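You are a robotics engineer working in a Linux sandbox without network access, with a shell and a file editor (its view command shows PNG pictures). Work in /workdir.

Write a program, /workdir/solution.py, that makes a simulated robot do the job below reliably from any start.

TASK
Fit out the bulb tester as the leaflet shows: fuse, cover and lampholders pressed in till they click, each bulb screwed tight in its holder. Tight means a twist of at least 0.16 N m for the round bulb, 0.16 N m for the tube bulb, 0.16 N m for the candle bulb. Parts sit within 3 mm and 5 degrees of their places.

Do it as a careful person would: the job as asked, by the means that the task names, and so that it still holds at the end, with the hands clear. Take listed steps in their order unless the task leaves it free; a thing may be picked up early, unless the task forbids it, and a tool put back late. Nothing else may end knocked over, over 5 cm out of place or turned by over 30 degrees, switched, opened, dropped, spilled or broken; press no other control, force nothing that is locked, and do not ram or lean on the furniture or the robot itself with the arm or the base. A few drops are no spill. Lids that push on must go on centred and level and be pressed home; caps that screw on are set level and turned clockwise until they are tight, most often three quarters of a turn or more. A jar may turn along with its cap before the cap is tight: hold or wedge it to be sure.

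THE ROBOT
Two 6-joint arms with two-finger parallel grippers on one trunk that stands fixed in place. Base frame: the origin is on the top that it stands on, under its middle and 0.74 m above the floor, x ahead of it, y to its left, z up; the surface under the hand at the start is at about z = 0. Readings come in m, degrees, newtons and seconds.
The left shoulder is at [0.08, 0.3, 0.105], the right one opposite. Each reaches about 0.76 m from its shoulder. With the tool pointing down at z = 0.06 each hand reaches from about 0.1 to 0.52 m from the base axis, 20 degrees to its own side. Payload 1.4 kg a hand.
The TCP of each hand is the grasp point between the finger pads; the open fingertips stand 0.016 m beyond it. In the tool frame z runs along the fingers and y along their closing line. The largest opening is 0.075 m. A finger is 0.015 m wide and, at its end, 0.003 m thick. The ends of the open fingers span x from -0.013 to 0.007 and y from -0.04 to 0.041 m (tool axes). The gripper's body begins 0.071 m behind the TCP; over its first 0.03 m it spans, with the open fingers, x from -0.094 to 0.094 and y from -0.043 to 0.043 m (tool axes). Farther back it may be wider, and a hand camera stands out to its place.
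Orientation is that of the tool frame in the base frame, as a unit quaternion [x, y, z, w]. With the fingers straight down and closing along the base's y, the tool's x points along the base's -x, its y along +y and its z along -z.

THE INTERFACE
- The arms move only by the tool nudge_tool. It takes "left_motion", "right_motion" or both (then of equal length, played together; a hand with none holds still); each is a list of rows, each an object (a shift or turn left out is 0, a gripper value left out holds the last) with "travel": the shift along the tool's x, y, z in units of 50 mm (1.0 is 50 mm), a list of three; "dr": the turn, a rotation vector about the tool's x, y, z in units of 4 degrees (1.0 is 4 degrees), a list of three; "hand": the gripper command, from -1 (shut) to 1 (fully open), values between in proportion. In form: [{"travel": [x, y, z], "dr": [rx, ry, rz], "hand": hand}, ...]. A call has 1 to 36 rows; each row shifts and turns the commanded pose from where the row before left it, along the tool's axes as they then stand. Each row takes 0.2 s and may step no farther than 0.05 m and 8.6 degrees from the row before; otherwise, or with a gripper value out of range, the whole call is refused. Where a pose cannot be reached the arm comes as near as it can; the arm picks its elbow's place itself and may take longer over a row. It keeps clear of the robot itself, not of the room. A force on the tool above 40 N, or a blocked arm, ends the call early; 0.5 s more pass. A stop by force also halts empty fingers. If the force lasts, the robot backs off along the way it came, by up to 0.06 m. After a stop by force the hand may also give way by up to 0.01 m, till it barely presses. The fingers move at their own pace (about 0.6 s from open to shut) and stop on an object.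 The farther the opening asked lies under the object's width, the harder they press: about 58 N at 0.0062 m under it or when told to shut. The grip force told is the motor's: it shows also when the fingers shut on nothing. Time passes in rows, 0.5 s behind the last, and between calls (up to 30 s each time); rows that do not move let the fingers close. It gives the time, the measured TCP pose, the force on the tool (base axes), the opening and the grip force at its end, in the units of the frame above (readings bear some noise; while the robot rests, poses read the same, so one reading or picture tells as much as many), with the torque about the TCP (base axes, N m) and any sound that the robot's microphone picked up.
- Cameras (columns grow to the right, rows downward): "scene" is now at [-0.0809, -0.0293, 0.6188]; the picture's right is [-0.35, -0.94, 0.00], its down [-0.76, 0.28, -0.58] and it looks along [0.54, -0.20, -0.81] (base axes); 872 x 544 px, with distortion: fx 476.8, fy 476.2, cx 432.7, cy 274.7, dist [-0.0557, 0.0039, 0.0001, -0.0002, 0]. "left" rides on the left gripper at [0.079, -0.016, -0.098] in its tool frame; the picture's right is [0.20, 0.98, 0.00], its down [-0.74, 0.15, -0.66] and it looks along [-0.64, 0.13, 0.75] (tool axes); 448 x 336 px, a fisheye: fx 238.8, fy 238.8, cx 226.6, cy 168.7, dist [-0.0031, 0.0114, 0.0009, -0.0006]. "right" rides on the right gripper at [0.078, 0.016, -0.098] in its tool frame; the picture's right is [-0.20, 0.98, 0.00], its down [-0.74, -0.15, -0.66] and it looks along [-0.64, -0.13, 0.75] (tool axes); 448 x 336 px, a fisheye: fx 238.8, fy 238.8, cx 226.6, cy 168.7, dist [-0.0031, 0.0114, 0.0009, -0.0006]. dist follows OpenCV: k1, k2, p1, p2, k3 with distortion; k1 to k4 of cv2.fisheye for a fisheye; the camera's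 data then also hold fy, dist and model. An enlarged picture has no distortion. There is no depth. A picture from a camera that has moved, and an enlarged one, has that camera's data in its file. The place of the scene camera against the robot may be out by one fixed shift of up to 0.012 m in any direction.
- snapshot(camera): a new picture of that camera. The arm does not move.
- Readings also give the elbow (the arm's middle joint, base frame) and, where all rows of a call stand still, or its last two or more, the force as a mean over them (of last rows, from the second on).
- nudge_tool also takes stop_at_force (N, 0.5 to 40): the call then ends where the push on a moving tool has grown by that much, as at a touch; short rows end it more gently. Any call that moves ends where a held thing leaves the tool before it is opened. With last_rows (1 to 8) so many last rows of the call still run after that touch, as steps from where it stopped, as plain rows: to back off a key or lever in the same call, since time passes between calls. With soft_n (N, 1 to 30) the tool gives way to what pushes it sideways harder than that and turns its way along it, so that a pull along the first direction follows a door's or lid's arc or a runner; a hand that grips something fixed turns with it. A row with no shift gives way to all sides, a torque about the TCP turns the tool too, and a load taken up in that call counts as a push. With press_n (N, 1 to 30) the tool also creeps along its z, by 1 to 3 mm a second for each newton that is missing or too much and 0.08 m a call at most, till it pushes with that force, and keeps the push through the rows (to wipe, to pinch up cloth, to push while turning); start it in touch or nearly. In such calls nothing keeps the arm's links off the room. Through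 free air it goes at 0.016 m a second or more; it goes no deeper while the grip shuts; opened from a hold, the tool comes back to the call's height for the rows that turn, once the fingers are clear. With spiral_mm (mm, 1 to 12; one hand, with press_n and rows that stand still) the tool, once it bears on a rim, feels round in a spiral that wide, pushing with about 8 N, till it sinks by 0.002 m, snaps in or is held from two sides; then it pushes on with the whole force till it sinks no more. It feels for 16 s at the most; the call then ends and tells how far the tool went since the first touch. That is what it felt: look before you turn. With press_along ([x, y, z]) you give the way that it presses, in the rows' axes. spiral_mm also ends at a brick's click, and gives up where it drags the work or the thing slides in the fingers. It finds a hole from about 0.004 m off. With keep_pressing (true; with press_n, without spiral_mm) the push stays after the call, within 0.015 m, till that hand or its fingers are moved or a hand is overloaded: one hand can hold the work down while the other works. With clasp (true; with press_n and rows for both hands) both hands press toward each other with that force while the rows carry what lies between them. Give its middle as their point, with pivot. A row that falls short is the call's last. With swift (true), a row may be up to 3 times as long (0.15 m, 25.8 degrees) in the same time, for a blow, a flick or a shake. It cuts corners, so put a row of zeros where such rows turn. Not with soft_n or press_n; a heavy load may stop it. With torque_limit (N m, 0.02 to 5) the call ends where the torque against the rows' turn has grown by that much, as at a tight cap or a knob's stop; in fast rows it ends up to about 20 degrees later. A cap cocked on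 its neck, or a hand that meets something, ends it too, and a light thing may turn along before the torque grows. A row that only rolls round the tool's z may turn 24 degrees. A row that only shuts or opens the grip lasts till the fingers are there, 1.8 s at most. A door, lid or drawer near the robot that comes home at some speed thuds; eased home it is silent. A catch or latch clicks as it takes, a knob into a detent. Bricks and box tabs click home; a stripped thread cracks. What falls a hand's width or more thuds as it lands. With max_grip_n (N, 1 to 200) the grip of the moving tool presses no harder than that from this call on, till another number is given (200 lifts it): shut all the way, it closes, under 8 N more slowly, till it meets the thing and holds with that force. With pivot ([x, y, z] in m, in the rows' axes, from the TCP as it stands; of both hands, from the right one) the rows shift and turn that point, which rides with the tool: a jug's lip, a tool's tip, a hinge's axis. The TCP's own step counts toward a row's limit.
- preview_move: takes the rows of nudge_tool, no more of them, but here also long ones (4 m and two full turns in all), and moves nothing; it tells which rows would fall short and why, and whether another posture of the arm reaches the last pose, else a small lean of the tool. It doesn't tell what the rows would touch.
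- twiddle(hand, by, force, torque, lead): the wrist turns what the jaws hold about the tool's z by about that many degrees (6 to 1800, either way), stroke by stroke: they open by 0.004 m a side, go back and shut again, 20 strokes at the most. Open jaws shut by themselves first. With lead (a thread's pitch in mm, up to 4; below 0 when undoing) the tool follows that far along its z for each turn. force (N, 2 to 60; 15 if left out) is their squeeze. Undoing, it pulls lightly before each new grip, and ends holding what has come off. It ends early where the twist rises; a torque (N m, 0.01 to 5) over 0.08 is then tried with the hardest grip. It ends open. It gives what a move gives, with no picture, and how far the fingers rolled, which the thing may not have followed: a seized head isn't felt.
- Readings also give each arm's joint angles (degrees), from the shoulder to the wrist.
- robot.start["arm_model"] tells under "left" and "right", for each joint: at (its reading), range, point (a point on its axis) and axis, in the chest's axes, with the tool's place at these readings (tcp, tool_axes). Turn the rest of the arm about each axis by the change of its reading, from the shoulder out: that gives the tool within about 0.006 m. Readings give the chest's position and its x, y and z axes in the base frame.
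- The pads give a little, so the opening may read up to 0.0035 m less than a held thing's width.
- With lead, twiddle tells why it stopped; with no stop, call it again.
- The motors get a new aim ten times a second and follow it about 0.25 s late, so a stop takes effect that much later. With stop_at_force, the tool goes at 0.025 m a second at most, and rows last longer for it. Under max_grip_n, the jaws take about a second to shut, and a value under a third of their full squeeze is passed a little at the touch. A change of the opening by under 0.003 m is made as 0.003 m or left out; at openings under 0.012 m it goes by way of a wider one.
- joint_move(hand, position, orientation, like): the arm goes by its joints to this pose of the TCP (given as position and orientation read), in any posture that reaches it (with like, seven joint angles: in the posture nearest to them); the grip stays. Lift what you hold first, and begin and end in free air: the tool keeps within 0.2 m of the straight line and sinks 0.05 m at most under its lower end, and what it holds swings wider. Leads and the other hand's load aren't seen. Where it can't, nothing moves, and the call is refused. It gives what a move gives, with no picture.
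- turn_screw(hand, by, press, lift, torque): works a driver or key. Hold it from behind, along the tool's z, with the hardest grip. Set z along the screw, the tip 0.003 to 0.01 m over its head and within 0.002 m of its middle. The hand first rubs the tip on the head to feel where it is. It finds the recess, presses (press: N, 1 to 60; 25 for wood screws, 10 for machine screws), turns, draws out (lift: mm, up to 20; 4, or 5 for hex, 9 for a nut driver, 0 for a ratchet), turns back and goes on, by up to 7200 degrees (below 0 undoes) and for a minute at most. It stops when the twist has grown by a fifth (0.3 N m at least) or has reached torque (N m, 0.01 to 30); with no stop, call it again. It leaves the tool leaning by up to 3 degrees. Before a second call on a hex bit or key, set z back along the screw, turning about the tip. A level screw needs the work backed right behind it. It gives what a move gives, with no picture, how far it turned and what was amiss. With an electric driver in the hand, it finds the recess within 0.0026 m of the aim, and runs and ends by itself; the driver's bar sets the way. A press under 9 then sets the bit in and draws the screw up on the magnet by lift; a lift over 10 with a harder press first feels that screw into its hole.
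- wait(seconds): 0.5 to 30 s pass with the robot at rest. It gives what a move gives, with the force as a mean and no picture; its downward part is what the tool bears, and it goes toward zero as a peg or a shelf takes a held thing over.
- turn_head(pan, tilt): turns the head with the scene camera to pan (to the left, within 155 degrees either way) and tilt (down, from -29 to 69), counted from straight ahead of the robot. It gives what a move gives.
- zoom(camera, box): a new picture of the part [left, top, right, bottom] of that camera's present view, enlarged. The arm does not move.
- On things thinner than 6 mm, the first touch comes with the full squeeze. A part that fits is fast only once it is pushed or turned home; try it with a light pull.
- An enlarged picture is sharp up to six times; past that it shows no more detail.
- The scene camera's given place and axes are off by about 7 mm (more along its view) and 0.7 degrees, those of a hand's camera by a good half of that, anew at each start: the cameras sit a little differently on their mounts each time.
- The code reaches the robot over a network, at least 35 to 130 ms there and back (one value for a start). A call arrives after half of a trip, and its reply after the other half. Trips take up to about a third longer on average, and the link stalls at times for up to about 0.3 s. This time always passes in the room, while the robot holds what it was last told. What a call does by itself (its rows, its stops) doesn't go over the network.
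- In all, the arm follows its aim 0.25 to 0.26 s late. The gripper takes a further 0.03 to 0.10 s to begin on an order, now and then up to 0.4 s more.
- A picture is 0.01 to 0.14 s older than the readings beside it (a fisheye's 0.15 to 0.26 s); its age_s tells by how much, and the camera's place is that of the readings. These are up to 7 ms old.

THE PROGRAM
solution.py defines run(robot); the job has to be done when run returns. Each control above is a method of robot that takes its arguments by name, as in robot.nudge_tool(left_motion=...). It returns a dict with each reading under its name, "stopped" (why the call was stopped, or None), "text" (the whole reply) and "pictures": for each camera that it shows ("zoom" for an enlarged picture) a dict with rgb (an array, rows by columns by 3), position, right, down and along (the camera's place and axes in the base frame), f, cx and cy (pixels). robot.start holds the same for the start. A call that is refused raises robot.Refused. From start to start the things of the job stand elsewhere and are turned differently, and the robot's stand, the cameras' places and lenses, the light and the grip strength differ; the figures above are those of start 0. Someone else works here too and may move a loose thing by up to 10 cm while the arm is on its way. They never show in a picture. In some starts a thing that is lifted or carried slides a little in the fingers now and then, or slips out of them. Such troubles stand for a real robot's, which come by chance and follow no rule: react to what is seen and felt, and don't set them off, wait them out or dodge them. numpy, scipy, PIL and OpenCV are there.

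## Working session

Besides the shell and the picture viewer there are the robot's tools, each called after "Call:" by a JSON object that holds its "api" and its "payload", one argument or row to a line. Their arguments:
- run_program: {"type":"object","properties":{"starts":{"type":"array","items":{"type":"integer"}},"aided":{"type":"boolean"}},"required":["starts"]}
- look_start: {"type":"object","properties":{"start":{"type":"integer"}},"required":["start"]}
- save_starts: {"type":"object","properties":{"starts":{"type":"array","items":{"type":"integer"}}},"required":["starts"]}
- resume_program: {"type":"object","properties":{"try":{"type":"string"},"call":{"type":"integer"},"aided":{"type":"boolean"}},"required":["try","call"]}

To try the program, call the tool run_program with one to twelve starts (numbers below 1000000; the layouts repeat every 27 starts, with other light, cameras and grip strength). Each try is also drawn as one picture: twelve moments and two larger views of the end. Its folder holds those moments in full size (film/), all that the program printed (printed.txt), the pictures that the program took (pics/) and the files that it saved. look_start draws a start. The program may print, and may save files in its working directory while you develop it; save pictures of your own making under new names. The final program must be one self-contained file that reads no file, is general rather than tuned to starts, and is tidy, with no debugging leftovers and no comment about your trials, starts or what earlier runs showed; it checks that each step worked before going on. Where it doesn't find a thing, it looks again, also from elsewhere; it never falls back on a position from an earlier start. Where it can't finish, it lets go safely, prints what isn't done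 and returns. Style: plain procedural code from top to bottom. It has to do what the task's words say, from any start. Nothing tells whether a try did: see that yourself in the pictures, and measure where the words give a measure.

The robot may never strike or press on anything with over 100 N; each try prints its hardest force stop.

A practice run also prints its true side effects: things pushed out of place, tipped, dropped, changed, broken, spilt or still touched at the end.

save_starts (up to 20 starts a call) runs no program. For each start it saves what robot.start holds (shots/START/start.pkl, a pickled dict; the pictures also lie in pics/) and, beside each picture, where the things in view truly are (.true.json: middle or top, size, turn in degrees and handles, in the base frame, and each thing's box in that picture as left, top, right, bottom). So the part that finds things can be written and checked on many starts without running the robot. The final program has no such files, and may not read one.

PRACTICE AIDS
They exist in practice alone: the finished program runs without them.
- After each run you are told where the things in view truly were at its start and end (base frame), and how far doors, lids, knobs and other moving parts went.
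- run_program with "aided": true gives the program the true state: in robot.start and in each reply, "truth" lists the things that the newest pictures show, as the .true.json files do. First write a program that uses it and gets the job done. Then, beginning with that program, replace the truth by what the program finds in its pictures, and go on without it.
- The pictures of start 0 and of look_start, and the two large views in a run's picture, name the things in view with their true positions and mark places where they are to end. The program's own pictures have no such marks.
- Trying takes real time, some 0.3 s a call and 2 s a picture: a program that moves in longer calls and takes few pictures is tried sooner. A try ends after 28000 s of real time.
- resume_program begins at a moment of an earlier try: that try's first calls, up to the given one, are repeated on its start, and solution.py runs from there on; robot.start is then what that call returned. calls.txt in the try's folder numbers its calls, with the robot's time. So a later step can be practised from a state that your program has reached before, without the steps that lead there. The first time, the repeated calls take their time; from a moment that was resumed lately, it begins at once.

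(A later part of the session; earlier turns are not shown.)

```bash
cd /workdir && cat src/a_geometry.py
```

```text
"""Fits out the bulb tester: fuse, cover, three lampholders, three bulbs.

Every thing has a small 3D model. A model is found in a picture by its colours and then fitted to the picture's
edges. The tester serves as the gauge for the cameras and the arm. Grips and paths are planned against the same
models. Lengths are in metres unless marked as mm, and a pose is a 4 x 4 matrix.
"""
from types import SimpleNamespace

import cv2
import numpy as np
from scipy.optimize import least_squares
from scipy.spatial import ConvexHull
from scipy.spatial.distance import cdist
from scipy.spatial.transform import Rotation

rad = np.radians
norm = np.linalg.norm
inv = np.linalg.inv
rng = np.random.default_rng(0)
X, Y, Z = 0, 1, 2
UP = np.array([0.0, 0.0, 1.0])
def note(*a): pass  #D
def shown(*a, **k): pass  #D


# ---------------------------------------------------------------- poses

def mm(values):
    return np.array(values, float) / 1000


def unit(v):
    return v / (norm(v, axis=-1, keepdims=True) + 1e-12)


def shift(p):
    p = np.asarray(p, float)
    T = np.tile(np.eye(4), p.shape[:-1] + (1, 1))
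    T[..., :3, 3] = p
    return T


def spin(axis, angle):
    T = np.tile(np.eye(4), np.shape(angle) + (1, 1))
    i, j = (axis + 1) % 3, (axis + 2) % 3
    T[..., i, i] = T[..., j, j] = np.cos(angle)
    T[..., j, i] = np.sin(angle)
    T[..., i, j] = -T[..., j, i]
    return T


def carry(T, points):
    """Points given in the frame T (or in each of many), expressed outside it."""
    return points @ np.swapaxes(T[..., :3, :3], -1, -2) + (T[:3, 3] if T.ndim == 2 else T[..., None, :3, 3])


def nudged(T, step, about=(0, 0, 0)):
    """T shifted by step[:3] and turned by step[3:6] (outer axes) about its own point `about`."""
    step = np.asarray(step, float)
    pivot = T[..., :3, :3] @ np.asarray(about, float) + T[..., :3, 3]
    D = shift(pivot + step[..., :3])
    D[..., :3, :3] = Rotation.from_rotvec(step[..., 3:6]).as_matrix()
    return D @ shift(-pivot) @ T


def gap(A, B, about=(0, 0, 0)):
    """The step for which nudged(A, step, about) is B."""
    turn = Rotation.from_matrix(B[..., :3, :3] @ np.swapaxes(A[..., :3, :3], -1, -2)).as_rotvec()
    return np.concatenate([(B - A)[..., :3, :] @ np.r_[about, 1], turn], -1)


def spread(xy, z, tilt, yaw):
    """Six tolerances from mm and degrees."""
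    return np.r_[mm([xy, xy, z]), rad([tilt, tilt, yaw])]


# ---------------------------------------------------------------- models of the things

COLOURS = ["white", "pale", "red", "brown", "yellow", "green", "black", "wood", "metal", "print"]


def box(length, width, foot, top, x=0, y=0):
    return mm([[x, y, (foot + top) / 2], [length / 2, width / 2, (top - foot) / 2]])


def box_distance(b, P, rounding=0.0):
    d = np.abs(P - b[0]) - b[1] + rounding
    return norm(np.maximum(d, 0), axis=-1) + np.minimum(d.max(-1), 0) - rounding


def lathe_distance(profile, P):
    z, r = P[..., Z], np.hypot(P[..., X], P[..., Y])
    corners = np.vstack([profile[0] * [1, 0], profile, profile[-1] * [1, 0]])
    nearest = np.inf
    for (z0, r0), (dz, dr) in zip(corners, np.diff(corners, axis=0)):
        t = np.clip(((z - z0) * dz + (r - r0) * dr) / (dz * dz + dr * dr), 0, 1)
        nearest = np.minimum(nearest, (z - z0 - t * dz) ** 2 + (r - r0 - t * dr) ** 2)
    return np.sqrt(nearest) * np.where(r < np.interp(z, *profile.T, left=0, right=0), -1, 1)


def distance(model, P):
    """Signed distance from a model to points in its own frame."""
    d = np.full(P.shape[:-1], 9.0)
    for b in model.get("boxes", []):
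        d = np.minimum(d, box_distance(b, P, model.get("rounding", 0)))
    if "profile" in model:
        d = np.minimum(d, lathe_distance(model["profile"], P))
    if "faces" in model:
        d = np.minimum(d, (P @ model["faces"][:, :3].T + model["faces"][:, 3]).max(-1))
    for x, floor, radius in model.get("bores", []):
        d = np.maximum(d, np.minimum(radius - np.hypot(P[..., X] - x, P[..., Y]), P[..., Z] - floor))
    for b in model.get("pockets", []):
        d = np.maximum(d, -box_distance(b + [0, 0, 0.01], P))
    return d


def finished(bands, rests=((0, 0),), halo=3, marks=(), feet=0, **model):
    """Adds bounds, coloured surface points and resting poses to a model.

    bands: (height in mm from which it holds, colour); rests: (tilt, turn about its own axis) in degrees;
    marks: (colour, outward direction, points in mm) of patches that tell which way round it is.
    """
    ends = [b[0] + s * b[1] for b in model.get("boxes", []) for s in (1, -1)]
    ends += [[s * r, s * r, z] for z, r in model.get("profile", []) for s in (1, -1)]
    if "corners" in model:
        ends, model["faces"] = model["corners"], ConvexHull(model["corners"]).equations
    low, high, halo = np.min(ends, 0), np.max(ends, 0), halo / 1000
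    solid = dict(model, bores=[], pockets=[])
    P = rng.uniform(low - 1.5 * halo, high + 1.5 * halo, (30000, 3))
    P = P[np.abs(distance(solid, P) - halo) < halo / 3]
    picked, far = [], np.ones(len(P))
    for _ in range(1200):
        picked.append(far.argmax())
        far = np.minimum(far, norm(P - P[picked[-1]], axis=1))
    P = P[picked]
    d = distance(solid, P)
    normals = unit(distance(solid, P[:, None] + 1e-5 * np.eye(3)) - d[:, None])
    cloud = P - d[:, None] * normals
    skin, normals = cloud[:220], normals[:220]
    closed = distance(model, skin) < 0.001
    spots, normals = (skin - normals * halo / 4)[closed], normals[closed]
    colours = [bands[i][1] for i in np.searchsorted(mm([height for height, _ in bands[1:]]), skin[closed, Z])]
    for colour, outward, points in marks:
        spots = np.vstack([spots, mm(points)])
        normals = np.vstack([normals, np.tile(outward, (len(points), 1))])
        colours += [colour] * len(points)
    middle = (low + high) / 2
    resting = [spin(Y, rad(tilt)) @ spin(Z, rad(turn)) @ shift(-middle) for tilt, turn in rests]
    return dict(model, middle=middle, reach=norm(skin - middle, axis=1).max(), halo=halo,
                cloud=cloud.astype(np.float32), skin=skin, spots=spots, normals=normals,
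                colours=np.array([COLOURS.index(c) for c in colours]),
                rests=[shift(UP * (feet / 1000 - carry(T, skin)[:, Z].min())) @ T for T in resting])


def holder_model(colour, side, outer, inner):
    return finished([(0, colour)], [(0, 0), (93.6, 0), (180, 0)], boxes=[box(side, side, 0, 10.5)], rounding=0.0013,
                    profile=mm([[10.5, outer], [44, outer]]), bores=mm([[0, 28, inner]]),
                    rings=mm([[0, 44, outer], [0, 44, inner + 1.5]]))


def bulb_model(colour, tilts, glass, profile):
    rings = [[0, z, r] for z, r in profile if z in (24, glass)]
    return finished([(0, "metal"), (24, "white"), (glass, colour)], [(tilt, 0) for tilt in tilts],
                    profile=mm(profile), rings=mm(rings))


def leaflet_model():
    """A tent whose printed side faces -y. It is found by how much print that side covers."""
    sheet = mm([[-213, -96, 2], [213, -96, 2], [213, 55, 264], [-213, 55, 264]])
    spots = np.linspace(np.linspace(sheet[0], sheet[1], 22), np.linspace(sheet[3], sheet[2], 22), 16).reshape(-1, 3)
    model = finished([(0, "print")], halo=16, corners=np.vstack([sheet, sheet[:2] * [1, -1, 1]]),
                     lines=list(zip(sheet, np.roll(sheet, 1, 0))))
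    return dict(model, spots=spots, colours=np.full(len(spots), COLOURS.index("print")), flat=True, margin=0.008,
                normals=np.tile(unit(np.cross(sheet[1] - sheet[0], sheet[3] - sheet[0])), (len(spots), 1)))


def jaw_model(opening):
    """The outline of the fingers as the hand's camera sees it, in the tool's frame."""
    corners = mm([[5.8, 3, 14.5], [6, 7.5, -11.9], [5.9, 21.24, -44.8], [4.8, 0, 15.5], [-6.7, 0, 15.5],
                  [-42.3, 1.3, -27.9]]) + [0, opening / 2, 0]
    lines = [corners[[i, i + 1]] * [1, side, 1] for i in (0, 1, 3, 4) for side in (1, -1)]
    return dict(lines=lines, middle=np.zeros(3))


MODELS = {
    "tester": finished(
        [(0, "pale"), (31, "black")], halo=8, feet=5.3,
        boxes=[box(340, 110, 0, 30), box(50, 26, 30, 37, 120)]
        + [box(6, 3, 36, 47, x, y) for x in (106, 134) for y in (-6.9, 6.9)],
        pockets=[box(side, side, 22, 30, x) for x, side in ((-125, 45.3), (-40, 38.3), (40, 32.3))],
        lines=[mm([[-150, -55, z], [150, -55, z]]) for z in (5, 24)],
        marks=[("black", UP, [(x, y, 37) for x in (99, 116, 120, 124, 141) for y in (-8, 0, 8)]),
               ("green", (0, -1, 0), [(x, -55, 19) for x in range(-140, 141, 20)])]),
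    "leaflet": leaflet_model(),
    "bulb block": finished([(0, "wood")], halo=6, boxes=[box(190, 56, 0, 24)]),
    "fuse cradle": finished([(0, "wood")], halo=5, boxes=[box(60, 44, 0, 13)]
                            + [box(6, 3, 12, 23, x, y) for x in (-14, 14) for y in (-6.9, 6.9)]),
    "cartridge fuse": finished([(-19, "metal"), (-10.5, "white"), (10.5, "metal")], [(90, 0)], halo=2.5,
                               profile=mm([[-18.8, 5.05], [18.8, 5.05]]),
                               rings=mm([[0, z, 5.05] for z in (-18.8, -10.5, 10.5, 18.8)])),
    "fuse cover": finished([(0, "red")], [(0, 0), (90, 90), (90, 0)], boxes=[box(58, 34, 0, 27.8)], rounding=0.0006),
    "white lampholder": holder_model("white", 44, 19.7, 14.3),
    "black lampholder": holder_model("black", 36.8, 14.8, 9.4),
    "brown lampholder": holder_model("brown", 30.8, 13.3, 8),
    "round bulb": bulb_model("white", (79, 0, 180), 43.3, [
        (0, 8.4), (4.5, 13), (24, 13.3), (29, 15.4), (43.3, 19.3), (56, 23.5), (70, 20.5), (78.5, 11.7), (80, 4)]),
    "tube bulb": bulb_model("green", (89.5, 0), 40.5, [
        (0, 3.2), (5, 8.1), (24, 8.3), (30, 12.5), (40.5, 14), (44, 14.4), (82, 14.5), (89, 10.5), (92, 5)]),
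    "candle bulb": bulb_model("yellow", (82.4, 101, 0), 42.5, [
        (0, 2.8), (5, 6.7), (24, 6.9), (30, 11.5), (42.5, 15.8), (46.5, 16.7), (58, 18.5), (78, 14.6), (94, 7),
        (99, 2)]),
}


def fixtures():
    """The robot's own parts on the bench: the head's mast and the arms' feet."""
    plate = finished([(0, "black")], boxes=[box(72, 200, 0, 4)])
    pillar = finished([(0, "black")], profile=mm([[0, 40], [105, 40]]))
    mast = finished([(0, "black")], halo=6, profile=mm([[0, 36], [330, 36]]))
    mast_foot = finished([(0, "black")], profile=mm([[0, 66], [8, 66], [9, 56], [45, 52]]))
    return ([(mast, spin(Y, rad(-20))), (mast_foot, np.eye(4))]
            + [(model, shift([0.06, y, 0])) for model in (plate, pillar) for y in (-0.3, 0.3)])


def edge_points(model, eye):
    """Points on a model's edges and outline as seen from eye, and the way each edge runs."""
    points, ways = [], []
    rounding = model.get("rounding", 0)
    lines = [(a, b, np.zeros(3)) for a, b in model.get("lines", [])]
    for middle, half in model.get("boxes", []) + model.get("pockets", []):
        for axis in (X, Y, Z):
            for signs in ((0, 1, 1), (0, 1, -1), (0, -1, 1), (0, -1, -1)):
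                out, along = np.roll(signs, axis), np.eye(3)[axis]
                lines.append((middle + (half - rounding) * (out - along), middle + (half - rounding) * (out + along),
                              out))
    for a, b, out in lines:
        count = int(np.sqrt(norm(b - a)) * 90)
        P = np.linspace(a, b, count + 1)[1:-1]
        if rounding:
            n = unit(np.cross(b - a, eye - P))
            n *= np.sign(n @ out)[:, None]
            P = P + rounding * n * (n * out >= 0).all(1)[:, None]
        points.append(P)
        ways.append(np.tile(b - a, (len(P), 1)))
    a = np.linspace(0, 2 * np.pi, 44, endpoint=False)
    for x, z, r in model.get("rings", []):
        points.append(np.c_[x + r * np.cos(a), r * np.sin(a), z + 0 * a])
        ways.append(np.c_[-np.sin(a), np.cos(a), 0 * a])
    profile = model.get("profile", np.zeros((0, 2)))
    corners = np.vstack([profile[:1] * [1, 0], profile, profile[-1:] * [1, 0]])
    for (z, r), below, above in zip(profile, np.diff(corners, axis=0), np.diff(corners, axis=0)[1:]):
        toward = np.c_[eye[X] * np.cos(a) + eye[Y] * np.sin(a) - r, z - eye[Z] + 0 * a]
        on_outline = (toward @ below) * (toward @ above) < 0
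        points.append(np.c_[r * np.cos(a), r * np.sin(a), z + 0 * a][on_outline])
        ways.append(np.c_[-np.sin(a), np.cos(a), 0 * a][on_outline])
    for lower, upper in zip(profile, profile[1:]):
        z, r = np.linspace(lower, upper, int(norm(upper - lower) / 0.0015) + 3)[1:-1].T
        slope = (upper[1] - lower[1]) / (upper[0] - lower[0])
        cosine = (r + slope * (eye[Z] - z)) / np.hypot(eye[X], eye[Y])
        z, r, cosine = (v[np.abs(cosine) < 1] for v in (z, r, cosine))
        for side in (1, -1):
            a = np.arctan2(eye[Y], eye[X]) + side * np.arccos(cosine)
            points.append(np.c_[r * np.cos(a), r * np.sin(a), z])
            ways.append(np.c_[slope * np.cos(a), slope * np.sin(a), 1 + 0 * a])
    return np.vstack(points), unit(np.vstack(ways))


def screened(model, T, points, eye):
    """Which of the points a model at T hides from eye."""
    rays = unit(eye - points)
    ahead = ((carry(T, model["middle"]) - points) * rays).sum(1)
    reach = model.get("reach", 0.12)
    near = (norm(points + rays * ahead[:, None] - carry(T, model["middle"]), axis=1) < reach) & (ahead > -reach)
    P, rays = carry(inv(T), points[near]), rays[near] @ T[:3, :3]
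    hit = np.zeros(len(P), bool)
    for step in range(16 if len(P) else 0):
        d = distance(model, P)
        hit |= d < -0.0001
        P = P + rays * (np.abs(d) + 0.0005 * (step + 1))[:, None]
    near[near] = hit
    return near
```

```bash
cd /workdir && cat src/b_vision.py src/c_arm.py
```

```text
# ---------------------------------------------------------------- pictures

UNSEEN = 0.3


def camera_pose(shot):
    T = shift(shot["position"])
    T[:3, :3] = Rotation.from_matrix(np.array([shot["right"], shot["down"], shot["along"]]).T).as_matrix()
    return T


def project(picture, P):
    """Pixels of points given in the camera's frame. "lens" corrects the focal length and the picture's middle."""
    x, y, z = P[..., X], P[..., Y], P[..., Z]
    if picture.get("model") == "fisheye":
        r = np.hypot(x, y) + 1e-9
        angle = np.arctan2(r, z)
        scale = angle * np.polyval(np.r_[picture["dist"][::-1], 1], angle ** 2) / r
    else:
        scale = 1 / np.maximum(z, 0.002)
        if "dist" in picture:
            r2 = np.minimum((x * x + y * y) * scale ** 2, 2.5)
            scale = scale * (1 + r2 * (picture["dist"][0] + r2 * picture["dist"][1]))
    longer, right, down = picture.get("lens", (0, 0, 0))
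    scale = scale * (1 + longer)
    return np.stack([picture["cx"] - 0.5 + picture["f"] * (x * scale + right),
                     picture["cy"] - 0.5 + picture.get("fy", picture["f"]) * (y * scale + down)], -1)


def pixels(picture, points):
    return project(picture, carry(inv(picture["pose"]), points))


def pick_pixels(image, uv, *layer):
    rows = np.clip(uv[..., 1] + 0.5, 0, image.shape[0] - 1).astype(int)
    columns = np.clip(uv[..., 0] + 0.5, 0, image.shape[1] - 1).astype(int)
    return image[(rows, columns) + layer]


def bluish(rgb):
    r, g, b = np.moveaxis(cv2.GaussianBlur(rgb, (0, 0), 1.5).astype(float), -1, 0)
    return (b > 1.2 * r) & (b > g) & (g > 55)


def white_balance(rgb):
    """Gains that give the blue bench top its usual hue."""
    gains = np.array([95, 125, 143]) / np.median(rgb[bluish(rgb)], axis=0)
    return gains / gains.mean()


def between(value, low, high, soft):
    return np.clip(np.minimum(value - low, high - value) / soft + 0.5, 0, 1)


def colour_maps(picture):
    """For each pixel, how well it agrees with each of COLOURS."""
    if "maps" not in picture:
        r, g, b = np.moveaxis(cv2.GaussianBlur(picture["rgb"], (0, 0), 0.7) * picture["gains"] + 8, -1, 0)
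        red, blue, light = np.log(r / g), np.log(b / g), np.maximum(np.maximum(r, g), b)
        pale = between(red, -0.16, 0.18, 0.06) * between(blue - red, -0.44, 0.16, 0.08) * between(light, 75, 999, 30)
        paper, lit = (cv2.morphologyEx(m, cv2.MORPH_CLOSE, np.ones((9, 9))) for m in (pale, light))
        ink = cv2.blur(paper * (light < 0.65 * lit) * (picture["masked"] == 0), (71, 71))
        maps = np.dstack([
            between(red, -0.16, 0.12, 0.06) * between(blue, -0.28, 0.12, 0.08) * between(light, 72, 999, 30),
            pale,
            between(red, 0.72, 9, 0.2) * between(light, 45, 999, 30),
            between(red + 0.2 * blue, 0.17, 0.78, 0.08) * between(light, 22, 145, 20),
            between(red, -0.06, 0.22, 0.08) * between(blue, -9, -0.38, 0.15) * between(light, 60, 999, 30),
            between(red, -9, -0.22, 0.1) * between(blue, -9, -0.15, 0.1) * between(light, 45, 999, 20),
            between(red, -9, 0.3, 0.15) * between(light - 25 * red, -99, 76, 20),
            between(red, 0.11, 9, 0.06) * between(red + 0.2 * blue, -9, 0.2, 0.06) * between(blue, -9, -0.27, 0.1),
            between(red, -0.19, 0.15, 0.08) * between(blue, -0.33, 0.15, 0.1) * between(light, 50, 999, 30),
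            paper * between(ink, 0.008, 9, 0.008),
        ]).astype(np.float32)
        maps[picture["masked"] > 0] = UNSEEN
        maps[[0, -1]] = maps[:, [0, -1]] = UNSEEN
        picture["maps"] = maps
    return picture["maps"]


def colour_match(picture, maps, model, poses):
    """For each pose, how far the model's colours fill its outline and stop there."""
    C = (inv(picture["pose"]) @ poses).astype(np.float32)
    P = carry(C, model["spots"].astype(np.float32))
    normals = model["normals"].astype(np.float32) @ np.swapaxes(C[:, :3, :3], 1, 2)
    facing = -np.einsum("ijk,ijk->ij", P, normals) / np.sqrt(np.einsum("ijk,ijk->ij", P, P))
    inside = pick_pixels(maps, project(picture, P), model["colours"])
    outside = pick_pixels(maps, project(picture, P + 1.25 * model["halo"] * normals), model["colours"])
    front, rim = np.maximum(facing, 0), np.maximum(1 - np.abs(facing) / 0.35, 1e-6)
    if model.get("flat"):
        return ((inside - UNSEEN - 0.02) * front / (P * P).sum(2)).mean(1)
    return (inside * front).sum(1) / front.sum(1) - 0.7 * (outside * rim).sum(1) / rim.sum(1)


def colour_search(picture, maps, model, poses, freedom, keep=3):
    """Improves the most promising of the poses by random steps; gives the best few as (match, pose)."""
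    scores = np.concatenate([colour_match(picture, maps, model, poses[i:i + 500]) for i in range(0, len(poses), 500)])
    found = []
    for _ in range(keep):
        first = best = poses[scores.argmax()]
        for size in (2, 2, 1.5, 1, 0.7, 0.5, 0.3, 0.15):
            steps = rng.normal(size=(150, 6)) * rng.uniform(size=(150, 6)) * freedom * size
            steps[0] = 0
            tried = colour_match(picture, maps, model, nudged(best, steps, model["middle"]))
            best = nudged(best, steps[tried.argmax()], model["middle"])
        found.append((tried.max(), best))
        for T in (first, best):
            away = gap(T, poses, model["middle"])
            scores[(norm(away[:, :3], axis=1) < 0.3 * model["reach"]) & (norm(away[:, 3:], axis=1) < 0.6)] = -1
    return sorted(found, key=lambda item: -item[0])


def edge_strength(picture, uv, across, reach):
    """Colour contrast along short lines across the expected edges."""
    image = picture["rgb"].astype(np.float32)
    line = uv[:, None] + across[:, None] * np.arange(-reach - 1, reach + 2)[:, None]
    along = (across[:, ::-1] * [1, -1])[:, None]
    colour = np.mean([cv2.remap(image, (line + k * along).astype(np.float32), None, cv2.INTER_LINEAR,
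                                borderMode=cv2.BORDER_REPLICATE) for k in range(-2, 3)], axis=0)
    return norm(colour[:, 2:] - colour[:, :-2], axis=2) / np.sqrt(colour[:, 1:-1].mean(2) + 10)


def edge_terms(picture, model, T, reach):
    """How each visible edge point moves with the pose (6) and the lens (3), and the contrast across it."""
    eye = picture["pose"][:3, 3]
    P, ways = edge_points(model, carry(inv(T), eye))
    uv = pixels(picture, carry(T, P))
    seen = (uv > 3).all(1) & (uv < np.array(picture["rgb"].shape[1::-1]) - 4).all(1)
    seen &= pick_pixels(picture["masked"], uv) == 0
    for other, place in [(model, T)] + [item for item in picture["screens"] if item[0] is not model]:
        seen[seen] = ~screened(other, place, carry(T, P[seen]), eye)
    if not seen.any():
        return np.zeros((0, 9)), np.zeros((0, 2 * reach + 1))
    P, uv = P[seen], uv[seen]
    across = unit(pixels(picture, carry(T, P + 1e-4 * ways[seen])) - uv)[:, ::-1] * [1, -1]
    moved = pixels(picture, carry(nudged(T, 1e-6 * np.eye(6), model["middle"]), P))
    slopes = np.c_[((moved - uv) * across).sum(2).T / 1e-6, ((uv - [picture["cx"], picture["cy"]]) * across).sum(1),
                   across * picture["f"]]
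    picture["drawn"] = uv  #D
    return slopes, edge_strength(picture, uv, across, reach)


def all_edge_terms(views, T, reach):
    terms = [edge_terms(picture, model, T, reach) for picture, model in views]
    return np.vstack([t[0] for t in terms]), np.vstack([t[1] for t in terms])


def edge_search(views, T, freedom):
    """The pose near T that lays most of the model's edges on contrast. views: (picture, model) pairs."""
    slopes = all_edge_terms(views, T, 1)[0][:, :6]
    if len(slopes) < 10:
        return T
    reach = int(np.clip(2.5 * np.percentile(norm(slopes * freedom, axis=1), 70), 6, 70))
    slopes, contrast = all_edge_terms(views, T, reach)
    some = rng.permutation(len(slopes))[:350]
    slopes, contrast = slopes[some, :6], np.minimum(contrast[some], 5).astype(np.float32)
    steps = rng.normal(size=(3000, 6)) * freedom
    steps[0] = 0
    for blur in np.geomspace(max(0.08 * reach, 1), 0.7, 6):
        soft = cv2.GaussianBlur(cv2.dilate(contrast, np.ones((1, 2 * int(blur) + 1))), (0, 1), blur)
        soft[:, [0, -1]] = 0
        places = np.clip(steps @ slopes.T + reach + 0.5, 0, 2 * reach).astype(int)
        scores = soft[np.arange(len(soft)), places].mean(1) - 0.01 * ((steps / freedom) ** 2).sum(1)
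        elite = steps[np.argsort(-scores)[:40]]
        a, b, c = elite[rng.integers(40, size=(3, 800))]
        steps = np.vstack([elite, a + 0.5 * (b - c)])
    return nudged(T, elite[0], views[0][1]["middle"])


def edge_fit(views, T, freedom, widths=(3, 2, 1.5, 1)):
    """Fits the pose to the nearest edges. Gives it with the share of edge points that found an edge."""
    start, middle = T, views[0][1]["middle"]
    for width in widths:
        reach = int(2.5 * width) + 2
        slopes, contrast = all_edge_terms(views, T, reach)
        if len(slopes) < 10:
            return dict(pose=T, share=0.0, count=0)
        inner, offsets = contrast[:, 1:-1], np.arange(1 - reach, reach)
        peaks = (inner >= contrast[:, :-2]) & (inner > contrast[:, 2:]) & (inner > 0.8)
        i, j = np.arange(len(inner)), (peaks * np.sqrt(inner) * np.exp(-0.5 * (offsets / width) ** 2)).argmax(1)
        a, b, c = contrast[i, j], contrast[i, j + 1], contrast[i, j + 2]
        miss = offsets[j] + peaks[i, j] * 0.5 * (a - c) / np.minimum(a - 2 * b + c, -1e-6)
        J, step = slopes[:, :6], np.zeros(6)
        for scale in (1, 0.8, 0.7):
            weight = peaks[i, j] * np.minimum(b / 4, 1) / (1 + ((miss - J @ step) / (width * scale)) ** 2) ** 2
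            step = np.linalg.solve(J.T @ (J * weight[:, None]) + np.diag(4 / freedom ** 2),
                                   J.T @ (weight * miss) - 4 * gap(start, T, middle) / freedom ** 2)
        T = nudged(T, step, middle)
    miss = miss - J @ step
    good = peaks[i, j] & (np.abs(miss) < np.maximum(1.2, 0.0004 * norm(J[:, :3], axis=1)))
    return dict(pose=T, share=good.mean(), count=good.sum(), firmness=slopes.T @ (slopes * weight[:, None]),
                miss=miss, weight=weight,  #D
                pull=slopes.T @ (weight * miss))


def without_known(picture, model):
    """The colour maps with the other known things blanked out."""
    known = np.zeros(picture["rgb"].shape[:2], np.uint8)
    for other, T in picture["screens"]:
        if other is not model and "skin" in other:
            P = carry(inv(picture["pose"]) @ T, other["skin"])
            if (P[:, Z] > 0.02).any():
                outline = cv2.convexHull(project(picture, P[P[:, Z] > 0.02]).astype(np.int32))
                cv2.fillConvexPoly(known, outline, 1 if COLOURS[other["colours"][0]] == "wood" else 2)
    known = cv2.dilate(known, np.ones((3, 3)))
    maps = colour_maps(picture).copy()
    maps[known == 2] = UNSEEN
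    for colour in ("wood", "brown", "yellow"):
        maps[known == 1, COLOURS.index(colour)] = UNSEEN
    return maps


def candidates(picture, name, near=None, within=0.0, keep=4):
    """Likely resting poses of a thing on the bench, best first."""
    model = MODELS[name]
    maps = without_known(picture, model)
    if near is None:
        places = rng.uniform([-0.1, -0.95, 0], [0.9, 0.45, 0], (300000, 3))
    else:
        places = near + rng.uniform(-within, within, (20000, 3))
    bench = np.zeros(maps.shape[:2], np.uint8)
    top = cv2.erode(bluish(picture["rgb"]).astype(np.uint8), np.ones((9, 9)))
    if top.any():
        cv2.fillConvexPoly(bench, cv2.convexHull(cv2.findNonZero(top)), 1)
    if near is None:
        places = places[pick_pixels(bench, pixels(picture, places)) > 0]
    likely = maps[..., np.bincount(model["colours"]).argmax()] > 0.6
    found = []
    for rest in model["rests"]:
        places[:, Z] = carry(rest, model["middle"])[Z]
        spots = places if name == "leaflet" else places[pick_pixels(likely, pixels(picture, places))]
        if len(spots):
            count = 1200 if near is not None else 20000 if model["reach"] > 0.15 else 5000
            poses = shift(rng.choice(spots, count) * [1, 1, 0]) @ spin(Z, rng.uniform(0, 2 * np.pi, count)) @ rest
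            found += colour_search(picture, maps, model, poses, spread(150 * model["reach"], 0, 0, 12), keep)
    for _, T in list(found):
        T = nudged(T, [0, 0, 0, 0, 0, np.pi], model["middle"])
        found.append((colour_match(picture, maps, model, T[None])[0] - 0.02, T))
    return sorted(found, key=lambda item: -item[0])


def best_fit(picture, name, guesses, freedom):
    """Fits each guessed pose to the edges and gives the fit that agrees best with the picture."""
    model = MODELS[name]
    maps, views = without_known(picture, model), [(picture, model)]
    fits = [edge_fit(views, edge_search(views, T, freedom), freedom) for T in guesses]
    for fit in fits:
        fit["match"] = colour_match(picture, maps, model, fit["pose"][None])[0]
    best = max(fits, key=lambda fit: fit["match"] + fit["share"], default=dict(match=0, share=0, count=0))
    if fits: edge_terms(picture, model, best["pose"], 1); shown(picture, "%s %.2f %.2f %d" % (name, best["match"], best["share"], best["count"]))  #D
    return best


# ---------------------------------------------------------------- the arms' geometry

FEET = {"right": shift([0.06, -0.3, 0.105]), "left": shift([0.06, 0.3, 0.105])}
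LINKS = mm([[0, 0, 0], [20, 0, 0], [0, 0, 263.8], [-59.8, 0, 245.15], [0, 0, 73.7], [0, 0, 0], [44, 0, 166.15]])
AXES = (Z, Y, Y, Y, X, Z)
LOWEST, HIGHEST = rad([-148, -88, 22, -88, -88, -118]), rad([148, 118, 175, 88, 88, 118])
OFFSETS, SAGS, FOOT, MOUNT, LENS = (slice(i, i + 6) for i in range(0, 30, 6))
LIKELY_ERRORS = np.r_[rad([0.5, 1, 1, 4, 4, 4]), rad([0.1, 0.15, 0.15, 0.8, 0.8, 0.8]), spread(12, 3, 1, 1.5),
                      spread(5, 5, 1, 1), 0.01, 0.006, 0.006]
ARM_BALLS = {
    1: mm([[0, 0, 0, 52], [0, 0, 50, 42], [0, 0, 90, 38], [0, 0, 130, 38], [0, 0, 175, 48], [0, 0, 220, 56],
           [0, 0, 264, 56]]),
    2: mm([[-35, 0, 25, 48]] + [[-60, 0, z, 38] for z in (60, 100, 140, 180, 215)]),
    3: mm([[0, 0, 0, 46], [-35, 0, 35, 36], [-48, 0, 74, 36], [-75, 0, 74, 36], [0, 0, 60, 40]]),
}
HAND_BALLS = mm([[-44, 0, z, 34] for z in (-160, -135, -110)] + [[-80, 0, -98, 22], [87, 17, -107, 20]]
                + [[x, 10, -112, 10] for x in (0, 20, 40, 60)]
                + [[x, y, -72, 15] for x in (-83, -57, -31, -5) for y in (-34, -11, 11, 34)])
FINGER_BALLS = mm([[3.5, 1.5, 14, 2], [-5.5, 1.5, 14, 2], [3, 2.5, 7, 3], [-10, 2.5, 7, 3], [3, 3, -1, 3.5],
                   [-7, 3, -1, 3.5], [-17, 3, -1, 3.5], [2, 4, -10, 4.5], [-11, 4, -10, 4.5], [-24, 4, -10, 4.5],
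                   [0, 7, -21, 6.5], [-15, 7, -21, 6.5], [-30, 7, -21, 6.5], [-2, 10, -34, 9], [-22, 10, -34, 9],
                   [-42, 10, -35, 9]] + [[x, 14, -54, 12] for x in (-4, -29, -54, -80)])
FINGER_SECTIONS = mm([[[x, y, z] for x in (back, 6) for y in (0, thickness)]
                      for z, back, thickness in ((16, -7, 3), (-12, -30, 7.5), (-28, -43, 14), (-50, -88, 24))])


def link_frames(q, foot):
    """The frames of the six links and of the tool, for one posture or many."""
    frames = [foot]
    for i, axis in enumerate(AXES):
        frames.append(frames[-1] @ shift(LINKS[i]) @ spin(axis, q[..., i]))
    return frames[1:] + [frames[-1] @ shift(LINKS[6])]


def tool_pose(q, foot):
    return link_frames(q, foot)[-1]


def posture_for(T, foot):
    """Joint angles that give a tool pose; NaN where it is out of reach."""
    T = inv(foot) @ T @ shift(-LINKS[6])
    swing = np.arctan2(T[..., Y, 3], T[..., X, 3])
    T = spin(Z, -swing) @ T
    pitch = np.arctan2(T[..., X, Z], T[..., Z, Z]) % (2 * np.pi)
    out = T[..., X, 3] - LINKS[1, X] - LINKS[4, Z] * np.sin(pitch)
    up = T[..., Z, 3] - LINKS[4, Z] * np.cos(pitch)
    upper, fore = norm(LINKS[2]), norm(LINKS[3])
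    cosine = (out ** 2 + up ** 2 - upper ** 2 - fore ** 2) / (2 * upper * fore)
    bend = np.arccos(np.where(np.abs(cosine) <= 1, cosine, np.nan))
    shoulder = np.arctan2(out, up) - np.arctan2(fore * np.sin(bend), upper + fore * cosine)
    elbow = bend + np.arctan2(-LINKS[3, X], LINKS[3, Z])
    return np.stack([swing, shoulder, elbow, pitch - shoulder - elbow, -np.arcsin(np.clip(T[..., Y, Z], -1, 1)),
                     np.arctan2(T[..., Y, X], T[..., Y, Y])], -1)


def joint_loads(q):
    """Roughly the torque that the arm's own weight puts on each joint."""
    frames = link_frames(q, np.eye(4))
    centres = [carry(frames[i], mm([p]))[..., 0, :] for i, p in
               ((1, [0, 0, 132]), (2, [-30, 0, 122]), (3, [0, 0, 37]), (4, [0, 0, 20]), (5, [10, 0, 90]))]
    weights = 9.8 * np.array([1.4, 1.0, 0.45, 0.35, 0.6])
    loads = []
    for i, axis in enumerate(AXES):
        moment = sum(np.cross(centres[k] - frames[i][..., :3, 3], -UP * weights[k]) for k in range(max(i - 1, 0), 5))
        loads.append((moment * frames[i][..., :3, axis]).sum(-1))
    return np.stack(loads, -1)


def hand_balls(opening):
    finger = FINGER_BALLS + [0, opening / 2, 0, 0]
    return np.vstack([HAND_BALLS, finger, finger * [1, -1, 1, 1]])


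def arm_balls(q, foot, opening):
    """Middles and radii of balls that cover the arm, from the shoulder to the fingers."""
    frames = link_frames(q, foot)
    groups = {**ARM_BALLS, 6: hand_balls(opening)}
    return (np.concatenate([carry(frames[i], balls[:, :3]) for i, balls in groups.items()], -2),
            np.concatenate([balls[:, 3] for balls in groups.values()]))


def ball_mask(picture, middles, radii):
    """The pixels that the balls cover."""
    mask = np.zeros(picture["rgb"].shape[:2], np.uint8)
    a = np.linspace(0, 2 * np.pi, 16, endpoint=False)[:, None]
    for middle, radius in zip(carry(inv(picture["pose"]), middles), radii):
        if middle[Z] > 2 * radius:
            u = unit(np.cross(middle, [0, 1, 0]))
            rim = middle + radius * (u * np.cos(a) + unit(np.cross(middle, u)) * np.sin(a))
            cv2.fillConvexPoly(mask, project(picture, rim).astype(np.int32), 1)
    return mask


def finger_mask(picture, tool, opening):
    mask = np.zeros(picture["rgb"].shape[:2], np.uint8)
    for side in (1, -1):
        uv = pixels(picture, carry(tool, (FINGER_SECTIONS + [0, opening / 2, 0]) * [1, side, 1]))
        for pair in zip(uv, uv[1:]):
            cv2.fillConvexPoly(mask, cv2.convexHull(np.vstack(pair).round().astype(np.int32)), 1)
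    return cv2.dilate(mask, np.ones((5, 5)))


def read_pose(reply, side):
    T = shift(reply[side + "_position"])
    T[:3, :3] = Rotation.from_quat(reply[side + "_orientation"]).as_matrix()
    return T


def true_posture(errors, q):
    """The joint angles that the links really have when the motors read q: each has an offset and sags."""
    return q + errors[OFFSETS] + errors[SAGS] * joint_loads(q)


def motor_posture(errors, q):
    read = q
    for _ in range(3):
        read = read + q - true_posture(errors, read)
    return read


def true_foot(arm, errors):
    return nudged(FEET[arm.side], errors[FOOT])


def true_mount(arm, errors):
    return nudged(arm.told_mount, errors[MOUNT])


def true_tool(arm, errors, read):
    return tool_pose(true_posture(errors, posture_for(read, FEET[arm.side])), true_foot(arm, errors))
```

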